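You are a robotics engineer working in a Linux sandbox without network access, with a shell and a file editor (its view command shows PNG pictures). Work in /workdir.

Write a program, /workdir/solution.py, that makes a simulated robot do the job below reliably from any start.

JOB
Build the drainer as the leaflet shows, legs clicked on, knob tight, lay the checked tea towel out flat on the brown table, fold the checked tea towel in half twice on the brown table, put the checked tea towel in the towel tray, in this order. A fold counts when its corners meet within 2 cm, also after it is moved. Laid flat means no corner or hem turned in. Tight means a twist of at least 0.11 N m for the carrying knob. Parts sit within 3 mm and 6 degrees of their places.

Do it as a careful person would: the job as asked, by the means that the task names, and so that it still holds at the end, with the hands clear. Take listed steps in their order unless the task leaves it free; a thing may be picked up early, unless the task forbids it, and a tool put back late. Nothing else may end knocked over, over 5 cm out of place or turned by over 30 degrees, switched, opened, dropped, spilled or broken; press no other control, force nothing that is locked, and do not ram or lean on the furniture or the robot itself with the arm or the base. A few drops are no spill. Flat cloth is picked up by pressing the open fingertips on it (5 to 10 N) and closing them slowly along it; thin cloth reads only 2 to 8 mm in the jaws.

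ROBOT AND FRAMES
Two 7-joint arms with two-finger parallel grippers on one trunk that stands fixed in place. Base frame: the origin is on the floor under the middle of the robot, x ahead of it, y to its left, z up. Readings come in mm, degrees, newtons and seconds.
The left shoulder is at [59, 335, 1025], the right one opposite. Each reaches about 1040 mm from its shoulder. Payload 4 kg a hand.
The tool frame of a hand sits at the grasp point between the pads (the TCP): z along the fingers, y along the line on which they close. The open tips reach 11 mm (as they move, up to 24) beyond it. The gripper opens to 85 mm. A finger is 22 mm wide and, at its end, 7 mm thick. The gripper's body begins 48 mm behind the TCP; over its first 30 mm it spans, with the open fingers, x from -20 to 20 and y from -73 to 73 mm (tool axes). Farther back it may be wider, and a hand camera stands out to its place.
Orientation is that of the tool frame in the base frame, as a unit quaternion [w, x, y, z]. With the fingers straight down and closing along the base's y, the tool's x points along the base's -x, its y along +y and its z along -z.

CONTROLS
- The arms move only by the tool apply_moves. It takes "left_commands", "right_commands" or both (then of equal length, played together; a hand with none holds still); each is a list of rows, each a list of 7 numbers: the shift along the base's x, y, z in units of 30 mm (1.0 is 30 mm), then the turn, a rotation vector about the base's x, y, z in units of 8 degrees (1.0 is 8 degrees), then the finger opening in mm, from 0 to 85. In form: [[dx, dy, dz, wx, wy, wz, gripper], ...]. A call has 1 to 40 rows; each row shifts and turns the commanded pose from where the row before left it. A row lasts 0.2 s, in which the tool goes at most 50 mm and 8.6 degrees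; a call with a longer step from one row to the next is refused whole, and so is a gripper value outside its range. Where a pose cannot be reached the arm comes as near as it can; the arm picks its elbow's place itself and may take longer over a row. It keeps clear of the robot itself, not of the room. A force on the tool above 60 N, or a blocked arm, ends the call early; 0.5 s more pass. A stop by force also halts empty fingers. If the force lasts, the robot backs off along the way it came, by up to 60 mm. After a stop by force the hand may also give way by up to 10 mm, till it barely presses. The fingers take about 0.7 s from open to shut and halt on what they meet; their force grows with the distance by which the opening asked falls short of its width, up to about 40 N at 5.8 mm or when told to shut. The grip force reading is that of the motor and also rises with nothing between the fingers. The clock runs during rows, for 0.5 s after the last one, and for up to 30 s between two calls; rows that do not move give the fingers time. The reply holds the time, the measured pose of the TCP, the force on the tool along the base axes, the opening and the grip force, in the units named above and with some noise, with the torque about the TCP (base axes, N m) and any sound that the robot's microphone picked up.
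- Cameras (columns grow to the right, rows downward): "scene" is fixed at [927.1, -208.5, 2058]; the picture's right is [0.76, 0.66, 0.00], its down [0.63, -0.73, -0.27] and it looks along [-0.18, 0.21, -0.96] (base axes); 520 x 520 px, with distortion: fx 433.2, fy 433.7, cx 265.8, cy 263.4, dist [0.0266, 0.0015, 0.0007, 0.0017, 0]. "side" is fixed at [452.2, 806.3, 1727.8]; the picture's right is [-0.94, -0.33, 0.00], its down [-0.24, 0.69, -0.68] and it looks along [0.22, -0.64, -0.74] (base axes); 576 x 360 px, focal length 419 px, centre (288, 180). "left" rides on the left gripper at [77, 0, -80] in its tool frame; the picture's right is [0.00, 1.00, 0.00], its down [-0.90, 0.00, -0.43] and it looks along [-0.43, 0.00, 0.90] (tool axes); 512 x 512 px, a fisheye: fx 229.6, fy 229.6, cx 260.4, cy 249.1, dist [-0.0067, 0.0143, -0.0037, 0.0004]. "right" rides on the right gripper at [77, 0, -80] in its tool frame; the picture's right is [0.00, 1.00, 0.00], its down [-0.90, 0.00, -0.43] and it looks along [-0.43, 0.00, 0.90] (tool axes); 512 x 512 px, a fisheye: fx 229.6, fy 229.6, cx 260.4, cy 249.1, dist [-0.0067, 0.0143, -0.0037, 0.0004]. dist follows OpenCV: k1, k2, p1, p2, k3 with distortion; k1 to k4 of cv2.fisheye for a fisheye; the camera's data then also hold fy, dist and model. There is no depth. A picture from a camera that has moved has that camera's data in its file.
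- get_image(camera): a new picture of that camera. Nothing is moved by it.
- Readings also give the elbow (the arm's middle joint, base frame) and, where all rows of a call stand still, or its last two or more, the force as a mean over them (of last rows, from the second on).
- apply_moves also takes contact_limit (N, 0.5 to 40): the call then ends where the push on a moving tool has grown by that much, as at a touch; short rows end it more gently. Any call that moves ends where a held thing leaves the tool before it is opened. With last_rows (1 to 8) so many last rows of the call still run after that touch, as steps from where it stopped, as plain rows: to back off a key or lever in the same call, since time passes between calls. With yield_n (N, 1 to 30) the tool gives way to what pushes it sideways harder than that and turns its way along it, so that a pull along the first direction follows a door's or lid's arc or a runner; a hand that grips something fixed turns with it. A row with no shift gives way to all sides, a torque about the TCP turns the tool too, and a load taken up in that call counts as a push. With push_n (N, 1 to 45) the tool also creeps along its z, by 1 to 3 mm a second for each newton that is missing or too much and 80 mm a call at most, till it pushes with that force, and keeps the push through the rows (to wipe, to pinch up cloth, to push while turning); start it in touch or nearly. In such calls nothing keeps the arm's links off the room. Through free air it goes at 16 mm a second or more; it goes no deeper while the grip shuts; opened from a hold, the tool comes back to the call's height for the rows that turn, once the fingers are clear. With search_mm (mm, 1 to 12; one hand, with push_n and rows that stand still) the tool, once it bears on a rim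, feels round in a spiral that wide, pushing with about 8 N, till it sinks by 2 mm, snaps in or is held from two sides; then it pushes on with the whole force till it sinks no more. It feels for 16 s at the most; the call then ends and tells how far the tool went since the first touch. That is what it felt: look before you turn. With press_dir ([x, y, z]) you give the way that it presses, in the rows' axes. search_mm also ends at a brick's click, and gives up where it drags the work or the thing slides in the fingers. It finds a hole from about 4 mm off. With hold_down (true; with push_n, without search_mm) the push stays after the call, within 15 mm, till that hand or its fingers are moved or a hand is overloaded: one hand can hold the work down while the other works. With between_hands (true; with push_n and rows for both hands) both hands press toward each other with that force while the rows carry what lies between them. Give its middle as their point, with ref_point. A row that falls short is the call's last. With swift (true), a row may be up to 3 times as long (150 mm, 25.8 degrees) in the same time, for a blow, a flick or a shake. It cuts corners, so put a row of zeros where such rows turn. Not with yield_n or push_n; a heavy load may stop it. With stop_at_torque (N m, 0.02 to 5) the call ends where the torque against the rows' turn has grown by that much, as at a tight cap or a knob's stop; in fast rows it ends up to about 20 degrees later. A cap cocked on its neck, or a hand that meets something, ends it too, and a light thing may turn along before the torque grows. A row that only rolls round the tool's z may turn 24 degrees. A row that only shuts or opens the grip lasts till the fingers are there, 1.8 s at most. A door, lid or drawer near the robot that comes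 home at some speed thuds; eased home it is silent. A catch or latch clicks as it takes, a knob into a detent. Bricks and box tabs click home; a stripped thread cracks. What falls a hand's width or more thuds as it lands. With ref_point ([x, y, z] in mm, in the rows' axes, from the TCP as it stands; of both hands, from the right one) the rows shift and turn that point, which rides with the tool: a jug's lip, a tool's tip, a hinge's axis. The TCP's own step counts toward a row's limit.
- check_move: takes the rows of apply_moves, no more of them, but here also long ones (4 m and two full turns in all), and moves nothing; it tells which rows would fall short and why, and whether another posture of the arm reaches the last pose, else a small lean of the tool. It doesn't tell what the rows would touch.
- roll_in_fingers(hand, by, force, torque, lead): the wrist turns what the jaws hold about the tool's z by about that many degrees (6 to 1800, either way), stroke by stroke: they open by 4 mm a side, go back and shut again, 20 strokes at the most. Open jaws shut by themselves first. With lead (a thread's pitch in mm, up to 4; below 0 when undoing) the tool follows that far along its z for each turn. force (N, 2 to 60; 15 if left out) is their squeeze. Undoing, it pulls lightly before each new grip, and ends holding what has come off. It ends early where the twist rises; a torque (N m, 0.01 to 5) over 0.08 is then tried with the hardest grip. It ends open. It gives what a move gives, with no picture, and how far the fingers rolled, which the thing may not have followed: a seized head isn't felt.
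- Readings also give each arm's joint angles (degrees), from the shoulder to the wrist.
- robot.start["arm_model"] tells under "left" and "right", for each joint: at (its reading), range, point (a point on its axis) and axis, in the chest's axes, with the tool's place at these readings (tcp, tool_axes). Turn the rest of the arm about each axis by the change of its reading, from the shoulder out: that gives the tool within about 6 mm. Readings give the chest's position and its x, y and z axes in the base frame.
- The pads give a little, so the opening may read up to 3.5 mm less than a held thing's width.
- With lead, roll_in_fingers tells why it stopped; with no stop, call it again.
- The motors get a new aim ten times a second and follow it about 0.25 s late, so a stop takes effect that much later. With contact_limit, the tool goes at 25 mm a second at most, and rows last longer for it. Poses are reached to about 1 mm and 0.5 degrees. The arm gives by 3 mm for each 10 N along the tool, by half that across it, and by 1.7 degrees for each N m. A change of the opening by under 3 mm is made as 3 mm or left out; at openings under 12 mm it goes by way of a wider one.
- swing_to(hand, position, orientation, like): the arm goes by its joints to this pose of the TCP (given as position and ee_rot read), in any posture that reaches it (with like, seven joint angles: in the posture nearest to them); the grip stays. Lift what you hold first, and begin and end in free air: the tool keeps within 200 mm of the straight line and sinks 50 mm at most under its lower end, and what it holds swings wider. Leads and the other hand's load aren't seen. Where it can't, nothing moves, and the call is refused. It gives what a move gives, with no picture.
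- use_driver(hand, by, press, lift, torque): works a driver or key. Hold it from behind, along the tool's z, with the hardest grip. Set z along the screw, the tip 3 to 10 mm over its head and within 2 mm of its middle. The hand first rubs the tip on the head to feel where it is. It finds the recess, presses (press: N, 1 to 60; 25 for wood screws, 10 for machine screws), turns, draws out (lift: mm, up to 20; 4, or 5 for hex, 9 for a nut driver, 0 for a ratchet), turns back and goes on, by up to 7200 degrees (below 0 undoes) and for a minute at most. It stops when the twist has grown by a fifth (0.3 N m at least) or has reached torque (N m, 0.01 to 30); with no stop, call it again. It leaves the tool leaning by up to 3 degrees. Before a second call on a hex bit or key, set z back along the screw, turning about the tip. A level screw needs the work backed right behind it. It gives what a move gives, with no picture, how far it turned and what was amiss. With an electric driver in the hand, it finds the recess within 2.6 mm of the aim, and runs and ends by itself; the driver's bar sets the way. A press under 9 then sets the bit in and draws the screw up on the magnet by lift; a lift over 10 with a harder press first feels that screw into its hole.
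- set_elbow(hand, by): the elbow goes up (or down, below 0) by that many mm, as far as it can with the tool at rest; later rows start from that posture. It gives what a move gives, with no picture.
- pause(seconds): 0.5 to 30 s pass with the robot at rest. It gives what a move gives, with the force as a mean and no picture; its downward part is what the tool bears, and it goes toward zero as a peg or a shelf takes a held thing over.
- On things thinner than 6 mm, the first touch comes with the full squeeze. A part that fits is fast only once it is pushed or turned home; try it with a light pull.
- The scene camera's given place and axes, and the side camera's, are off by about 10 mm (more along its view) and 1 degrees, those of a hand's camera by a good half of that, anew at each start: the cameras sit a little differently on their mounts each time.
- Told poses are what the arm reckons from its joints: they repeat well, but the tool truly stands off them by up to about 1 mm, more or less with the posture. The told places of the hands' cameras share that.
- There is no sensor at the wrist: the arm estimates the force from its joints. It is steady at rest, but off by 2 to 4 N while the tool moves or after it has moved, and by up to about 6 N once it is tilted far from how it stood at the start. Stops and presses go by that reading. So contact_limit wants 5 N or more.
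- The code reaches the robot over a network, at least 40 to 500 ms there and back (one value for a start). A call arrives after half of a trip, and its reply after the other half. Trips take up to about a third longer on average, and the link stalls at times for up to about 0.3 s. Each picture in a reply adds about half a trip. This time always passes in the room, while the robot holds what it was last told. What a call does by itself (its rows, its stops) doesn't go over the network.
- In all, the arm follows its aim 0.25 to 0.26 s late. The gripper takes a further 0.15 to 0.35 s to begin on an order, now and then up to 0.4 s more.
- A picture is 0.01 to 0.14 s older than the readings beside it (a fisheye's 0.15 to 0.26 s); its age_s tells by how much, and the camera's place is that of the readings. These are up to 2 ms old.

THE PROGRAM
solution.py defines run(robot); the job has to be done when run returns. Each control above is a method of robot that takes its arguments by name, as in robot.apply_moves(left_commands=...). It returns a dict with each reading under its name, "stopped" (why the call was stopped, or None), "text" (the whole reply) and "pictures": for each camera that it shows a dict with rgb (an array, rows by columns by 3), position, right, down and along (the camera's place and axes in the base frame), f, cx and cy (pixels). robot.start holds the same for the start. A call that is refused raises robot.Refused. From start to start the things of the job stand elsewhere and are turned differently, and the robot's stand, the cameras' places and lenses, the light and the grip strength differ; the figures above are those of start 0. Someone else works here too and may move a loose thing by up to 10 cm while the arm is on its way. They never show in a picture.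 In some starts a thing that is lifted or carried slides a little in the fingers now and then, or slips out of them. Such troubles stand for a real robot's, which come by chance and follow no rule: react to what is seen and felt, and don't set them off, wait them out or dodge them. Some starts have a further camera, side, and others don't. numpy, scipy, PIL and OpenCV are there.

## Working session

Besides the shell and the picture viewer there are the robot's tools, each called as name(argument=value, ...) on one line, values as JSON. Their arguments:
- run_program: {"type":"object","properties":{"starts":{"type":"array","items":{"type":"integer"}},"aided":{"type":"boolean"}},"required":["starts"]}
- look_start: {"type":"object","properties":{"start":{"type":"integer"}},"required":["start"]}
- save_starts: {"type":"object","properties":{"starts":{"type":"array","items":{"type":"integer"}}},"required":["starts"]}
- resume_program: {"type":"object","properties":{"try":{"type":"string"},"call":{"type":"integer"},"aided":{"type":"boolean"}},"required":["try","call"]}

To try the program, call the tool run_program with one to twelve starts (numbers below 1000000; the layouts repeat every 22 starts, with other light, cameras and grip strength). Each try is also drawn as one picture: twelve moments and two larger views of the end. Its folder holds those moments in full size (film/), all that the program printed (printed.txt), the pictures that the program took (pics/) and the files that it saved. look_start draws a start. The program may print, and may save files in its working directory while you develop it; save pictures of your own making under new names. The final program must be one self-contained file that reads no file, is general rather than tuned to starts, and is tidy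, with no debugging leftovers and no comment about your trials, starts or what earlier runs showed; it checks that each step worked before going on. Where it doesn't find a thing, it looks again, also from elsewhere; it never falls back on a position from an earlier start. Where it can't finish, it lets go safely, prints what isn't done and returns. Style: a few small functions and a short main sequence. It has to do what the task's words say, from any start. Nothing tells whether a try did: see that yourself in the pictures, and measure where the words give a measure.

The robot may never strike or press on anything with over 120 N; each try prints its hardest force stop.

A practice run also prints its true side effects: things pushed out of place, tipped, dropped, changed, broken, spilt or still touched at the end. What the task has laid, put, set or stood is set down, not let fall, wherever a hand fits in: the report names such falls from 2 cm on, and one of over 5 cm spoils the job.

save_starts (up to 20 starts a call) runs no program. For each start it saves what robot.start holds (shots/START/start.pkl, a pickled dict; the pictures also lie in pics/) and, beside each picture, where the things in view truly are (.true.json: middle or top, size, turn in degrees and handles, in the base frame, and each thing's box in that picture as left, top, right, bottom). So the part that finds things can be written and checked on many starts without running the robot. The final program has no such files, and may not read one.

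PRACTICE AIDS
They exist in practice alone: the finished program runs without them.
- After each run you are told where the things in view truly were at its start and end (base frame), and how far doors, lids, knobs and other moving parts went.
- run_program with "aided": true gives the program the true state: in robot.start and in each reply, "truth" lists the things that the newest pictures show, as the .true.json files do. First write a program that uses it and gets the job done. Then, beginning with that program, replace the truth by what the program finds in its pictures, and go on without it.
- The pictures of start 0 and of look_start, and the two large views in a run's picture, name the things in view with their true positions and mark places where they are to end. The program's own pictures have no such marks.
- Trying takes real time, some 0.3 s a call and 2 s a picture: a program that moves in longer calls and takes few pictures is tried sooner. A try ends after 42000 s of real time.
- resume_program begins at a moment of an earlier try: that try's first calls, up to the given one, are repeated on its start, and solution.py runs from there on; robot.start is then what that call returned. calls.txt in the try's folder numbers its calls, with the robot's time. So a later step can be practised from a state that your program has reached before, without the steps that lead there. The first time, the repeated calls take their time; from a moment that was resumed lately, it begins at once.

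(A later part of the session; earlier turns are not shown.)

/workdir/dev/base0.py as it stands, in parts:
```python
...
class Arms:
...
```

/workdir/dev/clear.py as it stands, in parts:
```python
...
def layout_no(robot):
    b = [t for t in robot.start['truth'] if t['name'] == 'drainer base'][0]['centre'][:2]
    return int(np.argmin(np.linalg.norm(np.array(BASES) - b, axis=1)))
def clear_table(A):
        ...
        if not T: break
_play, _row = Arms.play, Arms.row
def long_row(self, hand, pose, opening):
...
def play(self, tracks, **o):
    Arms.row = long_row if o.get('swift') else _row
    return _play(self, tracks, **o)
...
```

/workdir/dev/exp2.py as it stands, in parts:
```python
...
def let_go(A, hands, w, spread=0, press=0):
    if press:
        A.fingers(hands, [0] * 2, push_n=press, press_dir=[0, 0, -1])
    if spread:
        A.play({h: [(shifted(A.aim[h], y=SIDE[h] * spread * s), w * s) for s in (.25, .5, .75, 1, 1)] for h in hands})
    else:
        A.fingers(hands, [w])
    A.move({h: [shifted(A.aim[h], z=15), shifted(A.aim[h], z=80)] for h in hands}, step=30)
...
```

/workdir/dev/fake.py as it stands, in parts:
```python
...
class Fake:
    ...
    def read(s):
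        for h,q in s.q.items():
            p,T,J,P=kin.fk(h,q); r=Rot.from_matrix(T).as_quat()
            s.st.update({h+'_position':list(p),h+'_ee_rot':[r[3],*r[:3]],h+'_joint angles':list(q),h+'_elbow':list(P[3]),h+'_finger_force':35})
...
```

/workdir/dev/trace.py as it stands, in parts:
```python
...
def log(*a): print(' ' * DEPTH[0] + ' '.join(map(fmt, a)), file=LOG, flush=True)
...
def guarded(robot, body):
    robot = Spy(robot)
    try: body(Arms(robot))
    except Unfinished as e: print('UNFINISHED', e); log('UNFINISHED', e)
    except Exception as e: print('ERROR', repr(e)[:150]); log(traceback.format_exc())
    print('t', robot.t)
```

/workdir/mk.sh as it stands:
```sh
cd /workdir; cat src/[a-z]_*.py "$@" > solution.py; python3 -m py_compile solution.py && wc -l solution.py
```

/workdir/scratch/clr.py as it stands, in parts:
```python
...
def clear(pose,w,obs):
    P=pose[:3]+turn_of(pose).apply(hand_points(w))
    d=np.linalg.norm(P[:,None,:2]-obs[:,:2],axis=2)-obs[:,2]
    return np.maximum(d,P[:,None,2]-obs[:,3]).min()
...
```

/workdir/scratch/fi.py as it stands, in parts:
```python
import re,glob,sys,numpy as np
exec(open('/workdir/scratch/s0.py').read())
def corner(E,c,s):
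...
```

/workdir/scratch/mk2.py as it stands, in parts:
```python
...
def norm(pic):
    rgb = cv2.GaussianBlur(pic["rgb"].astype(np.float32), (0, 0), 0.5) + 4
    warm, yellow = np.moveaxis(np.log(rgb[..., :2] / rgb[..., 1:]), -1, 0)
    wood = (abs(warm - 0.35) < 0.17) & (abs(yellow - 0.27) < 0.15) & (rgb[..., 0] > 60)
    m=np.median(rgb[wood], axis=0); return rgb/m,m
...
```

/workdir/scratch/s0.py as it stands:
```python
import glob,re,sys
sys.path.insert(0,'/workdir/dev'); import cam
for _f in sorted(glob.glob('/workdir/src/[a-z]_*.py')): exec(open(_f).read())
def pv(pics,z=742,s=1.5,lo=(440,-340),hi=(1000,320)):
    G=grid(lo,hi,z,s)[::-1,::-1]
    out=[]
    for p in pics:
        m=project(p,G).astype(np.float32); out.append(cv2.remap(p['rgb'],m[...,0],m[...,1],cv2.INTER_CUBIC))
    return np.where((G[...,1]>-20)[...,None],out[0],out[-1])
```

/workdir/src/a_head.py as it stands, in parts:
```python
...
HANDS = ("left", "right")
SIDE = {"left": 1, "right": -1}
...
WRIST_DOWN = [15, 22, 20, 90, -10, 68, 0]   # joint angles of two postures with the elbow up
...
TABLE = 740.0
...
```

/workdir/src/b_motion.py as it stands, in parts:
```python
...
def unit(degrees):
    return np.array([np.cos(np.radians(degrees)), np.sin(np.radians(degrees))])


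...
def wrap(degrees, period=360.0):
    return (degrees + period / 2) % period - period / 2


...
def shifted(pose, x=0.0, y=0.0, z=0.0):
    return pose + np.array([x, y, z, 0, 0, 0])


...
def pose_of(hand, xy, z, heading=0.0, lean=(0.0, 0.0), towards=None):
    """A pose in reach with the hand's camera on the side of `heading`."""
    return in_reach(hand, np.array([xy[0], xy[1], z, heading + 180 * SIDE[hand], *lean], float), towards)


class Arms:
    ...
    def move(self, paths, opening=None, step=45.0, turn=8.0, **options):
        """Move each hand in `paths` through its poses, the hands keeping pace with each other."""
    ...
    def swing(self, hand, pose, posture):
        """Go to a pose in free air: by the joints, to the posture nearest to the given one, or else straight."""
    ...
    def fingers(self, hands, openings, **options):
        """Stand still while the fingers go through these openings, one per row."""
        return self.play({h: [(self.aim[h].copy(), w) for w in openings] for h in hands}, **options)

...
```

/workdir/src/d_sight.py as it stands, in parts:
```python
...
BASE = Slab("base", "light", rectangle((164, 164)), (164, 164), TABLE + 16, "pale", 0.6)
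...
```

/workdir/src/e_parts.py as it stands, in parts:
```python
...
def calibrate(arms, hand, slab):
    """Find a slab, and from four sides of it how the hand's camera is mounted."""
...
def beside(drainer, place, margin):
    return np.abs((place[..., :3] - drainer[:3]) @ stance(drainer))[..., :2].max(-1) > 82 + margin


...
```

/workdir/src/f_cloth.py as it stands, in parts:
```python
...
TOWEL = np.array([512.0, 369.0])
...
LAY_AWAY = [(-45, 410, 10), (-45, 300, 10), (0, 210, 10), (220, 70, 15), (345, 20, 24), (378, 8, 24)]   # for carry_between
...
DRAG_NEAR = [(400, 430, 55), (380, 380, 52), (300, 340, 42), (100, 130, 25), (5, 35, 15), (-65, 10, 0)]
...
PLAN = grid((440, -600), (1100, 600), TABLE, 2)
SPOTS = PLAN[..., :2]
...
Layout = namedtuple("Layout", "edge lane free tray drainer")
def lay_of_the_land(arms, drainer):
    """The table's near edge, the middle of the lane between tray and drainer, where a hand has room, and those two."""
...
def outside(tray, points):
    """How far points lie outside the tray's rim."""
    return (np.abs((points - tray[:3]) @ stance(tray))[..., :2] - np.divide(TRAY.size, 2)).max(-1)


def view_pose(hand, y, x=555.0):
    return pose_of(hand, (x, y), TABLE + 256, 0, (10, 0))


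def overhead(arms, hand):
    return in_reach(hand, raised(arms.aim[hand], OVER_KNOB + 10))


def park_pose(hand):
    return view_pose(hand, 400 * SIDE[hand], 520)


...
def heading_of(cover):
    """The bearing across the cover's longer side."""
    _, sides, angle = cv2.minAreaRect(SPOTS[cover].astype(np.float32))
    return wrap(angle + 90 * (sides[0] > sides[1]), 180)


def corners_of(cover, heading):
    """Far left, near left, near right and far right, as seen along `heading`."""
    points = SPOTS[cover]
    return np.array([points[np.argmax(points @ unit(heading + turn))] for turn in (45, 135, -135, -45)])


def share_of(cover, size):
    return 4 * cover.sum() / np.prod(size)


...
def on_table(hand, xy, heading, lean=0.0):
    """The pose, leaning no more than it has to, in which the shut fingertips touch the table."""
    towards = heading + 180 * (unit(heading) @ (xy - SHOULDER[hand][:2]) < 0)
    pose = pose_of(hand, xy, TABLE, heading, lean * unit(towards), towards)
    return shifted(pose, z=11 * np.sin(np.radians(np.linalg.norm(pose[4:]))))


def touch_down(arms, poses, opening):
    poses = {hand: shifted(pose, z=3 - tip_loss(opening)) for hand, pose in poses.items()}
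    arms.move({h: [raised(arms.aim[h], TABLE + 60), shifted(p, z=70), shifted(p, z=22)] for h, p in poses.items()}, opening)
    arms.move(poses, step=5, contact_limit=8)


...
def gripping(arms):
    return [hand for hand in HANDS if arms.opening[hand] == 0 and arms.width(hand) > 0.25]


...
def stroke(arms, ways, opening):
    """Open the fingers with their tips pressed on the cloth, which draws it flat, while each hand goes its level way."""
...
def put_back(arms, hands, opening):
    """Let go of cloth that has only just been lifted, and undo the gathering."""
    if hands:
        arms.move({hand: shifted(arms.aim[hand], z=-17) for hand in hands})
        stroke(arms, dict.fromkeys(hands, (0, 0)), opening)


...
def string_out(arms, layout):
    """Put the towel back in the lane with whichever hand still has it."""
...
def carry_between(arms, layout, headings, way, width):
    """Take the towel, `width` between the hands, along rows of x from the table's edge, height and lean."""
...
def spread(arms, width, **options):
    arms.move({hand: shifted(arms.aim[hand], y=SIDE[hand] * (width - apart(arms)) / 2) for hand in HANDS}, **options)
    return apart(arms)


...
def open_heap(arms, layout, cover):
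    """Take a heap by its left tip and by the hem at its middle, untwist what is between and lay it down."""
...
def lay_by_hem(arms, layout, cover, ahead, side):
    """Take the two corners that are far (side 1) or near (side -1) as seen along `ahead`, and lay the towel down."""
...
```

```bash
cd /workdir && cat > dev/exp17.py <<'E'
_pinch = pinch
def pinch(arms, poses, middle, opening):
    f = STATE.pop('force', None)
    if f: h, dx, dy = f; poses = dict(poses, **{h: shifted(poses[h], -dx, -dy * SIDE[h])}) if h in poses else poses
    return _pinch(arms, poses, middle, opening)
def defects(cover):
    E = STATE['E'].copy(); E[:, 0] -= np.clip(740 - E[:, 2], 0, None); outs = [unit(wrap(heading_of(cover), 90) + a) for a in (45, 135, -135, -45)]
    I = [int(np.argmax(E[:, :2] @ o)) for o in outs]
    return [float((SPOTS[cover] @ o).max() - E[i, :2] @ o) for i, o in zip(I, outs)], float(np.linalg.norm(E[I[0]] - E[I[3]])), float(np.linalg.norm(E[I[1]] - E[I[2]]))
_draw = draw_over_table
def draw_over_table(arms, layout, headings, course, span):
    v = STATE.pop('variant', None)
    if v is None: return _draw(arms, layout, headings, course, span)
    if v == 'F0': return _draw(arms, layout, headings, DRAG_NEAR, span)
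    arms.move({hand: shifted(arms.aim[hand], z=60) for hand in HANDS})
    if len(gripping(arms)) < 2:
        arms.move({hand: shifted(arms.aim[hand], z=-60) for hand in HANDS})
        return put_back(arms, HANDS, 40)
    if not carry_between(arms, layout, headings, [(140, 410, 20) if v == 'A' else (260, 410, 35)], np.clip(span - 25, 185, 300)): return
    width = stretch(arms, span - 30)
    at = lambda h, x, z, lean, inward=0, tilt=0: pose_of(h, (layout.edge + x, layout.lane + SIDE[h] * (width / 2 - inward)), TABLE + z, headings[h], (lean, SIDE[h] * tilt))
    go = lambda way, **k: arms.move({h: [at(h, *r) for r in way] for h in HANDS}, **k)
    if len(gripping(arms)) < 2 or not carry_between(arms, layout, headings, [LAY_AWAY[0]] if v == 'A' else [(400, 430, 55), (400, 382, 52)], width): return
    arms.fingers(HANDS, [0] * 3)
    if v == 'F1':
        go([(385, 365, 51), (200, 285, 35), (60, 130, 22), (5, 45, 15), (-65, 10, 0)], step=48)
    elif v == 'F2':
        rows = [(310, 358, 44), (220, 290, 36), (135, 210, 28), (80, 145, 22), (45, 100, 18), (20, 65, 15), (0, 42, 12), (-25, 27, 8), (-50, 16, 3), (-65, 10, 0)]
        arms.play({h: [(at(h, *r), 0) for r in rows] for h in HANDS}, swift=True)
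    else:
        go([(-45, 300, 10), (0, 210, 10), (200, 100, 15, 4, 20), (345, 80, 28, 8, 45), (378, 62, 34, 8, 45)], step=30)
        towel_truth(arms, 'tilted')
        go([(372, 28, 32, 22, 42), (365, 15, 28, 42, 25), (365, 8, 24, 48, 0)], step=12, turn=6)
        towel_truth(arms, 'landed')
        if len(gripping(arms)) == 2: return stroke(arms, {hand: (0, 36 * SIDE[hand]) for hand in HANDS}, 44)
    towel_truth(arms, 'landed')
    let_go(arms, HANDS, 30)
def iron_near(arms, cover):
    ahead, poses, ways = heading_of(cover), {}, {}
    for hand, rough in zip(HANDS, corners_of(cover, ahead)[[1, 2]]):
        axes, heading = np.array([-unit(ahead), unit(ahead + 90 * SIDE[hand])]), ahead + 40 * SIDE[hand]
        corner = (SPOTS[cover & (np.linalg.norm(SPOTS - rough, axis=-1) < 90)] @ axes.T).max(0) @ axes
        corner = np.clip(corner, (505, -np.inf), (890, np.inf))
        ways[hand] = 40 * unit(heading + 90 * SIDE[hand])
        poses[hand] = shifted(on_table(hand, corner - 0.75 * ways[hand] - 4 * unit(heading), heading), *-ways[hand])
    touch_down(arms, poses, 0.0)
    stroke(arms, ways, 80)
def trials(arms, layout, cover, n):
    def lay(side, tag):
        log('STEP', tag); lay_by_hem(arms, layout, cover, wrap(heading_of(cover), 90), side); string_out(arms, layout); STATE.pop('variant', None); STATE.pop('force', None)
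        return seen()
    def seen():
        c = survey_lane(arms, layout); log('DEFECTS', *defects(c)); return c
    order = ['F0', 'F2', 'A', 'F1']; k = n; hand = HANDS[n // 4 % 2]
    for cycle in range(12):
        d, far, near = defects(cover); tag = 'far'
        if max(d[0], d[3]) < 8 and far > 485:
            hand = HANDS[hand == 'left']; STATE['force'] = (hand, 0, [58, 48, 58][(cycle + n) % 3]); tag = 'forced-' + hand
        cover = lay(1, tag); d, far, near = defects(cover)
        if 8 < max(d[1], d[2]) < 50 and share_of(cover, TOWEL) > 0.85 and SPOTS[cover][:, 0].min() > 505:
            log('STEP', 'iron-near'); iron_near(arms, cover); cover = seen()
        if share_of(cover, TOWEL) < 0.65:
            cover = lay(-1, 'near')
        else:
            v = order[k % 4]; k += 1
            if v == 'A' and max(d[0], d[3]) < 8: v = order[k % 4]; k += 1
            STATE['variant'] = v; cover = lay(1, v)
def run(robot):
    n = [2, 3, 4, 6, 8, 10, 12, 13, 15, 17, 18, 19].index(layout_no(robot))
    def body(arms):
        clear_table(arms)
        STATE['cap'] = arms.robot.t + 690
        layout = lay_of_the_land(arms, calibrate(arms, 'left', BASE))
        cover = survey_lane(arms, layout); open_heap(arms, layout, cover); string_out(arms, layout)
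        trials(arms, layout, survey_lane(arms, layout), n)
    guarded(robot, body)
E
cat > scratch/t16.py <<'E'
import sys; sys.path.insert(0,'/workdir/dev')
exec(open('/workdir/scratch/s0.py').read())
import fake
STATE={}; log=lambda *a:print(*[np.int32(x).tolist() if isinstance(x,np.ndarray) else x for x in a])
def towel_truth(a,tag): print('   ',tag,[np.int32(a.aim[h]).tolist() for h in HANDS],[np.int32(R.q[h]).tolist() for h in HANDS])
s=open('/workdir/dev/clear.py').read(); exec(s[s.index('_play, _row'):])
exec(open('/workdir/dev/exp17.py').read())
def rect(c,size,h):
    d=SPOTS-c; return (np.abs(d@unit(h))<size[0]/2)&(np.abs(d@unit(h+90))<size[1]/2)
R=fake.Fake(3); A=Arms(R); A.picture=lambda h:None
tray=np.array([695,-420,770,0,0,0.]); dr=np.array([610,358,756,5,0,0.])
L=Layout(500,-15,beside(dr,PLAN,68)&(np.abs(outside(tray,PLAN))>30)&(SPOTS[...,0]>512)&(SPOTS[...,0]<895),tray,dr)
for h in HANDS: A.swing(h,park_pose(h),WRIST_DOWN)
def stretch(a,l): return spread(a,W)-6
c=rect((710,-15),(370,512),0)
for W in (370,450):
  for v in 'F0 F1 F2 A'.split():
    A.move({h:[overhead(A,h),view_pose(h,-15+150*SIDE[h])] for h in HANDS},85)
    print(v); STATE['variant']=v; lay_by_hem(A,L,c,0,1)
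A.move({h:[overhead(A,h),view_pose(h,-15+150*SIDE[h])] for h in HANDS},85)
iron_near(A,c); towel_truth(A,'iron')
STATE['E']=np.array([[895,241,741],[525,241,741],[525,-271,741],[860,-240,741.]]); print(defects(c))
def survey_lane(a,l): a.move({h:[overhead(A,h),view_pose(h,-15+150*SIDE[h])] for h in HANDS},85); return c
towel_truth=lambda *a:None
trials(A,L,c,5)
E
cat dev/fake.py | head -70; python scratch/t16.py 2>&1 | cut -c1-220 | head -60
```

```text
"""kinematic stand-in robot (pseudo-inverse IK like the real one) to catch errors before a real run"""
import pickle, json, numpy as np, copy, kin
from scipy.spatial.transform import Rotation as Rot
def segdist(a,b,c,d):
    s=np.linspace(0,1,12)[:,None]; return np.linalg.norm((a+(b-a)*s)[:,None]-(c+(d-c)*s)[None],axis=2).min()
class Fake:
    class Refused(Exception): pass
    def __init__(s,n,q=None,verbose=False):
        s.start=pickle.load(open(f'/workdir/shots/{n}/start.pkl','rb')); s.start['truth']=json.load(open(f'/workdir/shots/{n}/pics/000_scene.true.json'))['things']
        s.st={k:v for k,v in s.start.items() if k!='pictures'}; s.st['pictures']={}; s.verbose=verbose
        s.q={h:np.array(q[h] if q else s.start[h+'_joint angles'],float) for h in ('left','right')}; s.read(); s.start.update({k:v for k,v in s.st.items() if k!='pictures'}); s.n=0
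    def read(s):
        for h,q in s.q.items():
            p,T,J,P=kin.fk(h,q); r=Rot.from_matrix(T).as_quat()
            s.st.update({h+'_position':list(p),h+'_ee_rot':[r[3],*r[:3]],h+'_joint angles':list(q),h+'_elbow':list(P[3]),h+'_finger_force':35})
    def apply_moves(s,**k):
        st=s.st=copy.deepcopy(s.st); m=3 if k.get('swift') else 1; s.n+=1
        hs=[h for h in s.q if k.get(h+'_commands')]; n=len(k[hs[0]+'_commands']); assert n<=40
        goal={h:kin.fk(h,s.q[h])[:2] for h in hs}; note={}
        def worst(key,v): note[key]=max(note.get(key,-1e9),round(float(v)))
        for i in range(n):
            for h in hs:
                r=np.array(k[h+'_commands'][i]); w=r[3:6]*8; p,T=goal[h]
                pure=np.linalg.norm(r[:3])<1e-6 and np.linalg.norm(np.cross(w,T[:,2]))<0.3
                assert np.linalg.norm(r[:3])*30<=50*m and np.linalg.norm(w)<=max(8.6*m,24*pure) and 0<=r[6]<=85,(h,r)
                q0=s.q[h]
                for _ in range(2):
                    p=p+r[:3]*15; T=Rot.from_rotvec(w/2,degrees=True).as_matrix()@T; s.q[h]=kin.step(h,s.q[h],p,T,n=2)
                goal[h]=p,T; tcp,R,J,P=kin.fk(h,s.q[h]); e=np.linalg.norm(tcp-p); d=np.linalg.norm(P[5]-P[1]); q=s.q[h]
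                if e>2: worst(h+' MISS',e)
                if d>722: worst(h+' far',d)
                for j in np.flatnonzero((q<kin.LO+6)|(q>kin.HI-6)): worst(h+' lim%d'%(j+1),abs(q[j]))
                if np.abs(q-q0).max()>25: worst(h+' fast',np.abs(q-q0).max())
                if h=='left' and P[3][1]>600: worst('left ELBOW y',P[3][1])
                for t in np.linspace(0,1,6):
                    x=P[3]+(P[5]-P[3])*t
                    if x[0]>450 and x[2]<830 or h=='left' and x[0]>470 and x[1]>190 and x[2]<960: worst(h+' LOW',-x[2])
                st[h+'_width']=max(r[6],2)
            L,R=(kin.fk(h,s.q[h]) for h in s.q); d=min(segdist(a,b,c,e) for a,b in ((L[3][3],L[3][5]),(L[3][5],L[3][6])) for c,e in ((R[3][3],R[3][5]),(R[3][5],R[3][6])))
            if d<170: worst('ARMS',-d)
        s.read(); st['time']+=n*.2+.8; st['text']=''; st['stopped']=None
        if note or s.verbose: print('#%d'%s.n,*(f"{h[0]} {np.int32(st[h+'_position']).tolist()} q{np.int32(s.q[h]).tolist()} e{np.int32(st[h+'_elbow']).tolist()}".replace(', ',',') for h in hs),note or '')
        return st
    def pause(s,**k): s.st['time']+=1; return s.st
    def get_image(s,camera): return dict(pictures={camera:s.start['pictures'].get(camera)},truth=[],stopped=None,text='')
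    def set_elbow(s,hand,by):
        q=s.q[hand]; p,T,J,P=kin.fk(hand,q); z1=P[3][2]+by
        for _ in range(200):
            P=kin.fk(hand,q); v=np.linalg.svd(P[2])[2][-1]; z=P[3][3][2]
            best=min((kin.step(hand,q+sg*v*2,p,T,n=2) for sg in (1,-1)),key=lambda x:abs(kin.fk(hand,x)[3][3][2]-z1))
            if abs(kin.fk(hand,best)[3][3][2]-z1)>=abs(z-z1)-.02: break
            q=best
        s.q[hand]=q; s.st=copy.deepcopy(s.st); s.read(); s.st['text']=''; s.st['stopped']=None
        if s.verbose: print('elbow',hand,np.int32(q),np.int32(s.st[hand+'_elbow']))
        return s.st
    def swing_to(s,hand,position,orientation,like):
        T=Rot.from_quat(np.roll(orientation,-1)).as_matrix(); p=np.array(position); q=np.array(like,float)
        for i in range(80):
            F=kin.fk(hand,q); e=np.r_[(p-F[0])/1000,Rot.from_matrix(T@F[1].T).as_rotvec()]; J=F[2]; Ji=J.T@np.linalg.inv(J@J.T+1e-4*np.eye(6))
            d=np.degrees(Ji@e)+(i<70)*.3*(np.eye(7)-np.linalg.pinv(J)@J)@(like-q); q=np.clip(q+d/max(1,np.abs(d).max()/15),kin.LO,kin.HI)
        path=np.array([kin.fk(hand,s.q[hand]+(q-s.q[hand])*t)[0] for t in np.linspace(0,1,21)]); dev=np.linalg.norm(np.cross(path-path[0],(p-path[0])/np.linalg.norm(p-path[0])),axis=1).max()
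        s.q[hand]=q; s.st=copy.deepcopy(s.st); s.read(); s.st['text']=''; s.st['stopped']=None; s.st['time']+=3
        if s.verbose or dev>190: print('swing',hand,np.int32(q),np.int32(s.st[hand+'_elbow']),'off line',int(dev),'sink',int(min(path[0,2],p[2])-path[:,2].min()))
        return s.st
F0
F1
    landed [[434, 167, 749, 180, 0, 0], [434, -197, 750, -180, 0, 0]] [[26, 37, 4, 113, -5, 29, -17], [23, 36, 5, 115, -7, 27, -12]]
F2
    landed [[434, 166, 750, 180, 0, 0], [434, -196, 750, -180, 0, 0]] [[25, 37, 2, 113, -3, 29, -20], [22, 36, 3, 115, -4, 27, -14]]
A
#50 l [861,144,812] q[40,83,36,35,32,54,-57] e[380,60,1069] r [862,-174,813] q[38,82,36,34,29,56,-52] e[390,-74,1074] {'ARMS': -13}
    tilted [[877, 159, 801, 180, 47, 42], [877, -189, 801, -180, 43, -43]] [[40, 83, 36, 35, 32, 54, -57], [38, 82, 36, 34, 29, 56, -52]]
#51 l [855,119,769] q[17,72,0,34,8,49,-21] e[445,214,1148] r [855,-149,769] q[15,71,1,39,6,46,-18] e[445,-229,1161] {'ARMS': -16}
    landed [[864, 119, 747, 180, 24, 0], [864, -149, 747, -180, 24, 0]] [[17, 72, 0, 34, 8, 49, -21], [15, 71, 1, 39, 6, 46, -18]]
F0
F1
    landed [[434, 206, 750, 180, 0, 0], [434, -236, 750, -180, 0, 0]] [[11, 37, -9, 115, 12, 27, -29], [8, 36, -7, 117, 9, 26, -22]]
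F2
    landed [[434, 206, 750, 180, 0, 0], [434, -236, 750, -180, 0, 0]] [[9, 37, -11, 115, 15, 28, -32], [6, 36, -9, 117, 12, 26, -25]]
A
#104 l [863,184,813] q[33,80,16,34,50,60,-57] e[410,107,1092] r [864,-213,814] q[30,80,17,33,46,61,-51] e[418,-121,1093] {'ARMS': -15}
    tilted [[877, 198, 801, 180, 42, 43], [877, -228, 801, -180, 38, -44]] [[33, 80, 16, 34, 50, 60, -57], [30, 80, 17, 33, 46, 61, -51]]
#105 l [855,159,769] q[9,71,-16,39,27,47,-26] e[454,268,1158] r [855,-188,769] q[7,70,-14,42,24,45,-23] e[452,-284,1168] {'ARMS': -15}
    landed [[864, 158, 747, 180, 24, 0], [864, -188, 747, -180, 24, 0]] [[9, 71, -16, 39, 27, 47, -26], [7, 70, -14, 42, 24, 45, -23]]
    iron [[541, 214, 801, 219, 0, 0], [541, -244, 801, -219, 0, 0]] [[4, 40, -13, 93, 11, 47, -63], [2, 39, -11, 94, 9, 46, -58]]
([-1.4142135623731065, -1.414213562373078, -1.414213562373078, 45.254833995939066], 482.2717076503659, 512.0)
STEP far
DEFECTS [-1.4142135623731065, -1.414213562373078, -1.414213562373078, 45.254833995939066] 482.2717076503659 512.0
STEP F2
DEFECTS [-1.4142135623731065, -1.414213562373078, -1.414213562373078, 45.254833995939066] 482.2717076503659 512.0
STEP far
DEFECTS [-1.4142135623731065, -1.414213562373078, -1.414213562373078, 45.254833995939066] 482.2717076503659 512.0
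STEP A
#165 l [863,183,813] q[31,80,9,34,58,62,-58] e[417,118,1094] r [864,-213,814] q[29,80,10,33,54,63,-53] e[425,-133,1096] {'ARMS': -16}
#166 l [855,158,769] q[7,72,-22,39,34,49,-28] e[457,280,1154] r [855,-188,769] q[5,71,-21,42,32,46,-26] e[455,-298,1163] {'ARMS': -15}
DEFECTS [-1.4142135623731065, -1.414213562373078, -1.414213562373078, 45.254833995939066] 482.2717076503659 512.0
STEP far
DEFECTS [-1.4142135623731065, -1.414213562373078, -1.414213562373078, 45.254833995939066] 482.2717076503659 512.0
STEP F1
DEFECTS [-1.4142135623731065, -1.414213562373078, -1.414213562373078, 45.254833995939066] 482.2717076503659 512.0
STEP far
DEFECTS [-1.4142135623731065, -1.414213562373078, -1.414213562373078, 45.254833995939066] 482.2717076503659 512.0
STEP F0
DEFECTS [-1.4142135623731065, -1.414213562373078, -1.414213562373078, 45.254833995939066] 482.2717076503659 512.0
STEP far
DEFECTS [-1.4142135623731065, -1.414213562373078, -1.414213562373078, 45.254833995939066] 482.2717076503659 512.0
STEP F2
DEFECTS [-1.4142135623731065, -1.414213562373078, -1.414213562373078, 45.254833995939066] 482.2717076503659 512.0
STEP far
DEFECTS [-1.4142135623731065, -1.414213562373078, -1.414213562373078, 45.254833995939066] 482.2717076503659 512.0
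STEP A
#275 l [863,183,813] q[29,80,1,34,66,64,-60] e[424,132,1094] r [864,-213,814] q[26,80,1,32,63,65,-54] e[432,-147,1096] {'ARMS': -16}
#276 l [855,158,769] q[6,73,-29,39,42,50,-31] e[460,292,1147] r [855,-188,769] q[3,72,-28,42,41,48,-29] e[459,-312,1156] {'ARMS': -15}
DEFECTS [-1.4142135623731065, -1.414213562373078, -1.414213562373078, 45.254833995939066] 482.2717076503659 512.0
STEP far
DEFECTS [-1.4142135623731065, -1.414213562373078, -1.414213562373078, 45.254833995939066] 482.2717076503659 512.0
STEP F1
DEFECTS [-1.4142135623731065, -1.414213562373078, -1.414213562373078, 45.254833995939066] 482.2717076503659 512.0
STEP far
DEFECTS [-1.4142135623731065, -1.414213562373078, -1.414213562373078, 45.254833995939066] 482.2717076503659 512.0
STEP F0
DEFECTS [-1.4142135623731065, -1.414213562373078, -1.414213562373078, 45.254833995939066] 482.2717076503659 512.0
STEP far
DEFECTS [-1.4142135623731065, -1.414213562373078, -1.414213562373078, 45.254833995939066] 482.2717076503659 512.0
```

```bash
cd /workdir && python - <<'E'
s=open('dev/exp17.py').read()
s=s.replace("""pose_of(h, (layout.edge + x, layout.lane + SIDE[h] * (width / 2 - inward)), TABLE + z, headings[h], (lean, SIDE[h] * tilt))""",
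"""pose_of(h, (layout.edge + x, layout.lane + SIDE[h] * (width / 2 - inward * (h == bad))), TABLE + z, headings[h], (lean, SIDE[bad] * tilt * (1 if h == bad else 0.5)))""")
s=s.replace("    width = stretch(arms, span - 30)\n","    width = stretch(arms, span - 30); bad = STATE['bad']\n")
s=s.replace("go([(372, 28, 32, 22, 42), (365, 15, 28, 42, 25), (365, 8, 24, 48, 0)], step=12, turn=6)","go([(372, 28, 32, 26, 42), (365, 15, 28, 52, 25), (365, 8, 24, 62, 0)], step=12, turn=6)")
s=s.replace("(0, 36 * SIDE[hand]) for hand in HANDS}, 44)","(0, (20 + 25 * (hand == bad)) * SIDE[hand]) for hand in HANDS}, 44)")
s=s.replace("STATE['variant'] = v; cover","STATE['bad'] = HANDS[d[3] > d[0]]; STATE['variant'] = v; cover")
open('dev/exp17.py','w').write(s)
s=open('scratch/t16.py').read()
s=s.replace("STATE['variant']=v;","STATE['variant']=v; STATE['bad']=HANDS[W>400];")
open('scratch/t16.py','w').write(s)
E
python scratch/t16.py 2>&1 | cut -c1-220 | grep -v DEFECTS | head -50; cat dev/trace.py | cut -c1-260
```

```text
F0
F1
    landed [[434, 167, 749, 180, 0, 0], [434, -197, 750, -180, 0, 0]] [[26, 37, 4, 113, -5, 29, -17], [23, 36, 5, 115, -7, 27, -12]]
F2
    landed [[434, 166, 750, 180, 0, 0], [434, -196, 750, -180, 0, 0]] [[25, 37, 2, 113, -3, 29, -20], [22, 36, 3, 115, -4, 27, -14]]
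A
    tilted [[877, 159, 801, 180, 47, 42], [877, -197, 801, -180, 34, 22]] [[40, 83, 36, 35, 32, 54, -57], [-5, 63, -16, 60, -19, 24, 18]]
    landed [[864, 105, 747, 180, 24, 0], [864, -197, 747, -180, 24, 0]] [[18, 73, 0, 32, 8, 51, -22], [15, 69, 12, 44, -9, 43, -7]]
F0
F1
    landed [[434, 207, 750, 180, 0, 0], [434, -237, 750, -180, 0, 0]] [[11, 37, -8, 115, 11, 27, -29], [17, 35, 4, 117, -6, 26, -7]]
F2
    landed [[434, 206, 750, 180, 0, 0], [434, -236, 750, -180, 0, 0]] [[9, 37, -11, 115, 15, 28, -32], [15, 35, 2, 117, -3, 26, -10]]
A
    tilted [[877, 207, 802, 180, 34, -22], [877, -229, 801, -180, 38, -44]] [[-12, 65, -30, 59, 5, 24, 2], [34, 81, 33, 33, 29, 58, -46]]
    landed [[864, 207, 748, 180, 24, 0], [864, -175, 747, -180, 24, 0]] [[8, 68, -4, 44, 12, 43, -16], [12, 69, 0, 41, 7, 44, -17]]
    iron [[542, 214, 801, 219, 0, 0], [542, -244, 801, -220, 0, 0]] [[12, 39, 0, 93, 0, 46, -53], [12, 38, 3, 95, -3, 46, -46]]
([-1.4142135623731065, -1.414213562373078, -1.414213562373078, 45.254833995939066], 482.2717076503659, 512.0)
STEP far
STEP F2
STEP far
STEP A
STEP far
STEP F1
STEP far
STEP F0
STEP far
STEP F2
STEP far
STEP A
STEP far
STEP F1
STEP far
STEP F0
STEP far
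STEP F2
STEP far
STEP A
STEP far
STEP F1
STEP far
STEP F0


# ---------------------------------------------------------------- DEV ONLY
import functools, json, traceback
LOG = open("log.txt", "w"); DEPTH = [0]; STATE = {'pics': 0, 'truth': {}}
def fmt(x):
    if isinstance(x, (Part, Slab)): return x.name
    if isinstance(x, (Layout,)): return 'L(%.1f,%.1f,%s)' % (x.edge, x.lane, fmt(x.tray)) if not STATE.get('sv') else ''
    if isinstance(x, np.ndarray): return str(np.round(x, 1).tolist()).replace(' ', '') if x.size < 30 else '<%d>' % x.size
    if isinstance(x, (float, np.floating)): return '%.2f' % x
    if isinstance(x, (tuple, list)): return '(' + ','.join(map(fmt, x)) + ')'
    if isinstance(x, dict): return '{' + ','.join('%s:%s' % (k, fmt(v)) for k, v in x.items()) + '}' if 'rgb' not in x else 'pic'
    return '' if isinstance(x, (Arms, Drainer)) else str(x)
def log(*a): print(' ' * DEPTH[0] + ' '.join(map(fmt, a)), file=LOG, flush=True)
def traced(name):
    f = globals()[name]
    @functools.wraps(f)
    def g(*a, **k):
        log('>', name, *a, k or ''); DEPTH[0] += 1
        try: r = f(*a, **k)
        finally: DEPTH[0] -= 1
        if r is not None: log('<', name, r)
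        return r
    globals()[name] = g
def valued(name):
    f = globals()[name]
    def g(*a, **k):
        r = f(*a, **k); log('=', name, r); return r
    globals()[name] = g
class Spy:
    def __init__(s, robot): s.r = robot; s.start = robot.start; s.Refused = robot.Refused; s.n = 0; s.t = 0
    def __getattr__(s, name):
        def call(**k):
            if s.t > STATE.get('cap', 1e9): raise TimeoutError('cap')
            try: r = getattr(s.r, name)(**k)
            except s.Refused as e: log('REFUSED', name, str(e)[:300]); raise
            s.n += 1; s.t = r.get('time') or s.t
            if name == 'get_image':
                STATE['pics'] += 1; T = r.get('truth') or []
                log('#%d' % s.n, 'pic', STATE['pics'], k['camera'])
                for t in T:
                    if 'own_corners' in t and STATE.get('cloth'): log('   towel', np.int32(t['own_corners']).tolist(), 'top', t['top_z'], str(t.get('lies_open')))
                json.dump(T, open('truth%03d.json' % STATE['pics'], 'w'))
            elif name != 'pause':
                extra = [l[:110] for l in r['text'].split('\n') if l and not l.startswith(('time', 'left_', 'right_', 'chest', 'stopped', '(left joints', '(right joints'))]
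                opts = {a: b for a, b in k.items() if 'commands' not in a and a not in ('position', 'orientation', 'like')}
                for h in HANDS:
                    if h + '_commands' in k or k.get('hand') == h:
                        log('#%d' % s.n, '%.0fs' % s.t, h[0], np.array(r[h + '_position']), 'w', '%.1f/%.0f' % (r[h + '_width'], r[h + '_finger_force']), 'F', np.array(r[h + '_contact_force']), 'q' + str(np.int32(r[h + '_joint angles']).tolist()).replace(' ', 
            return r
        return call
def guarded(robot, body):
    robot = Spy(robot)
    try: body(Arms(robot))
    except Unfinished as e: print('UNFINISHED', e); log('UNFINISHED', e)
    except Exception as e: print('ERROR', repr(e)[:150]); log(traceback.format_exc())
    print('t', robot.t)
```

```bash
cd /workdir && sh mk.sh dev/trace.py dev/dtrace.py dev/ctrace.py dev/clear.py dev/exp17.py && python -c "import ast;ast.parse(open('solution.py').read())"
```

```text
1930 solution.py
```

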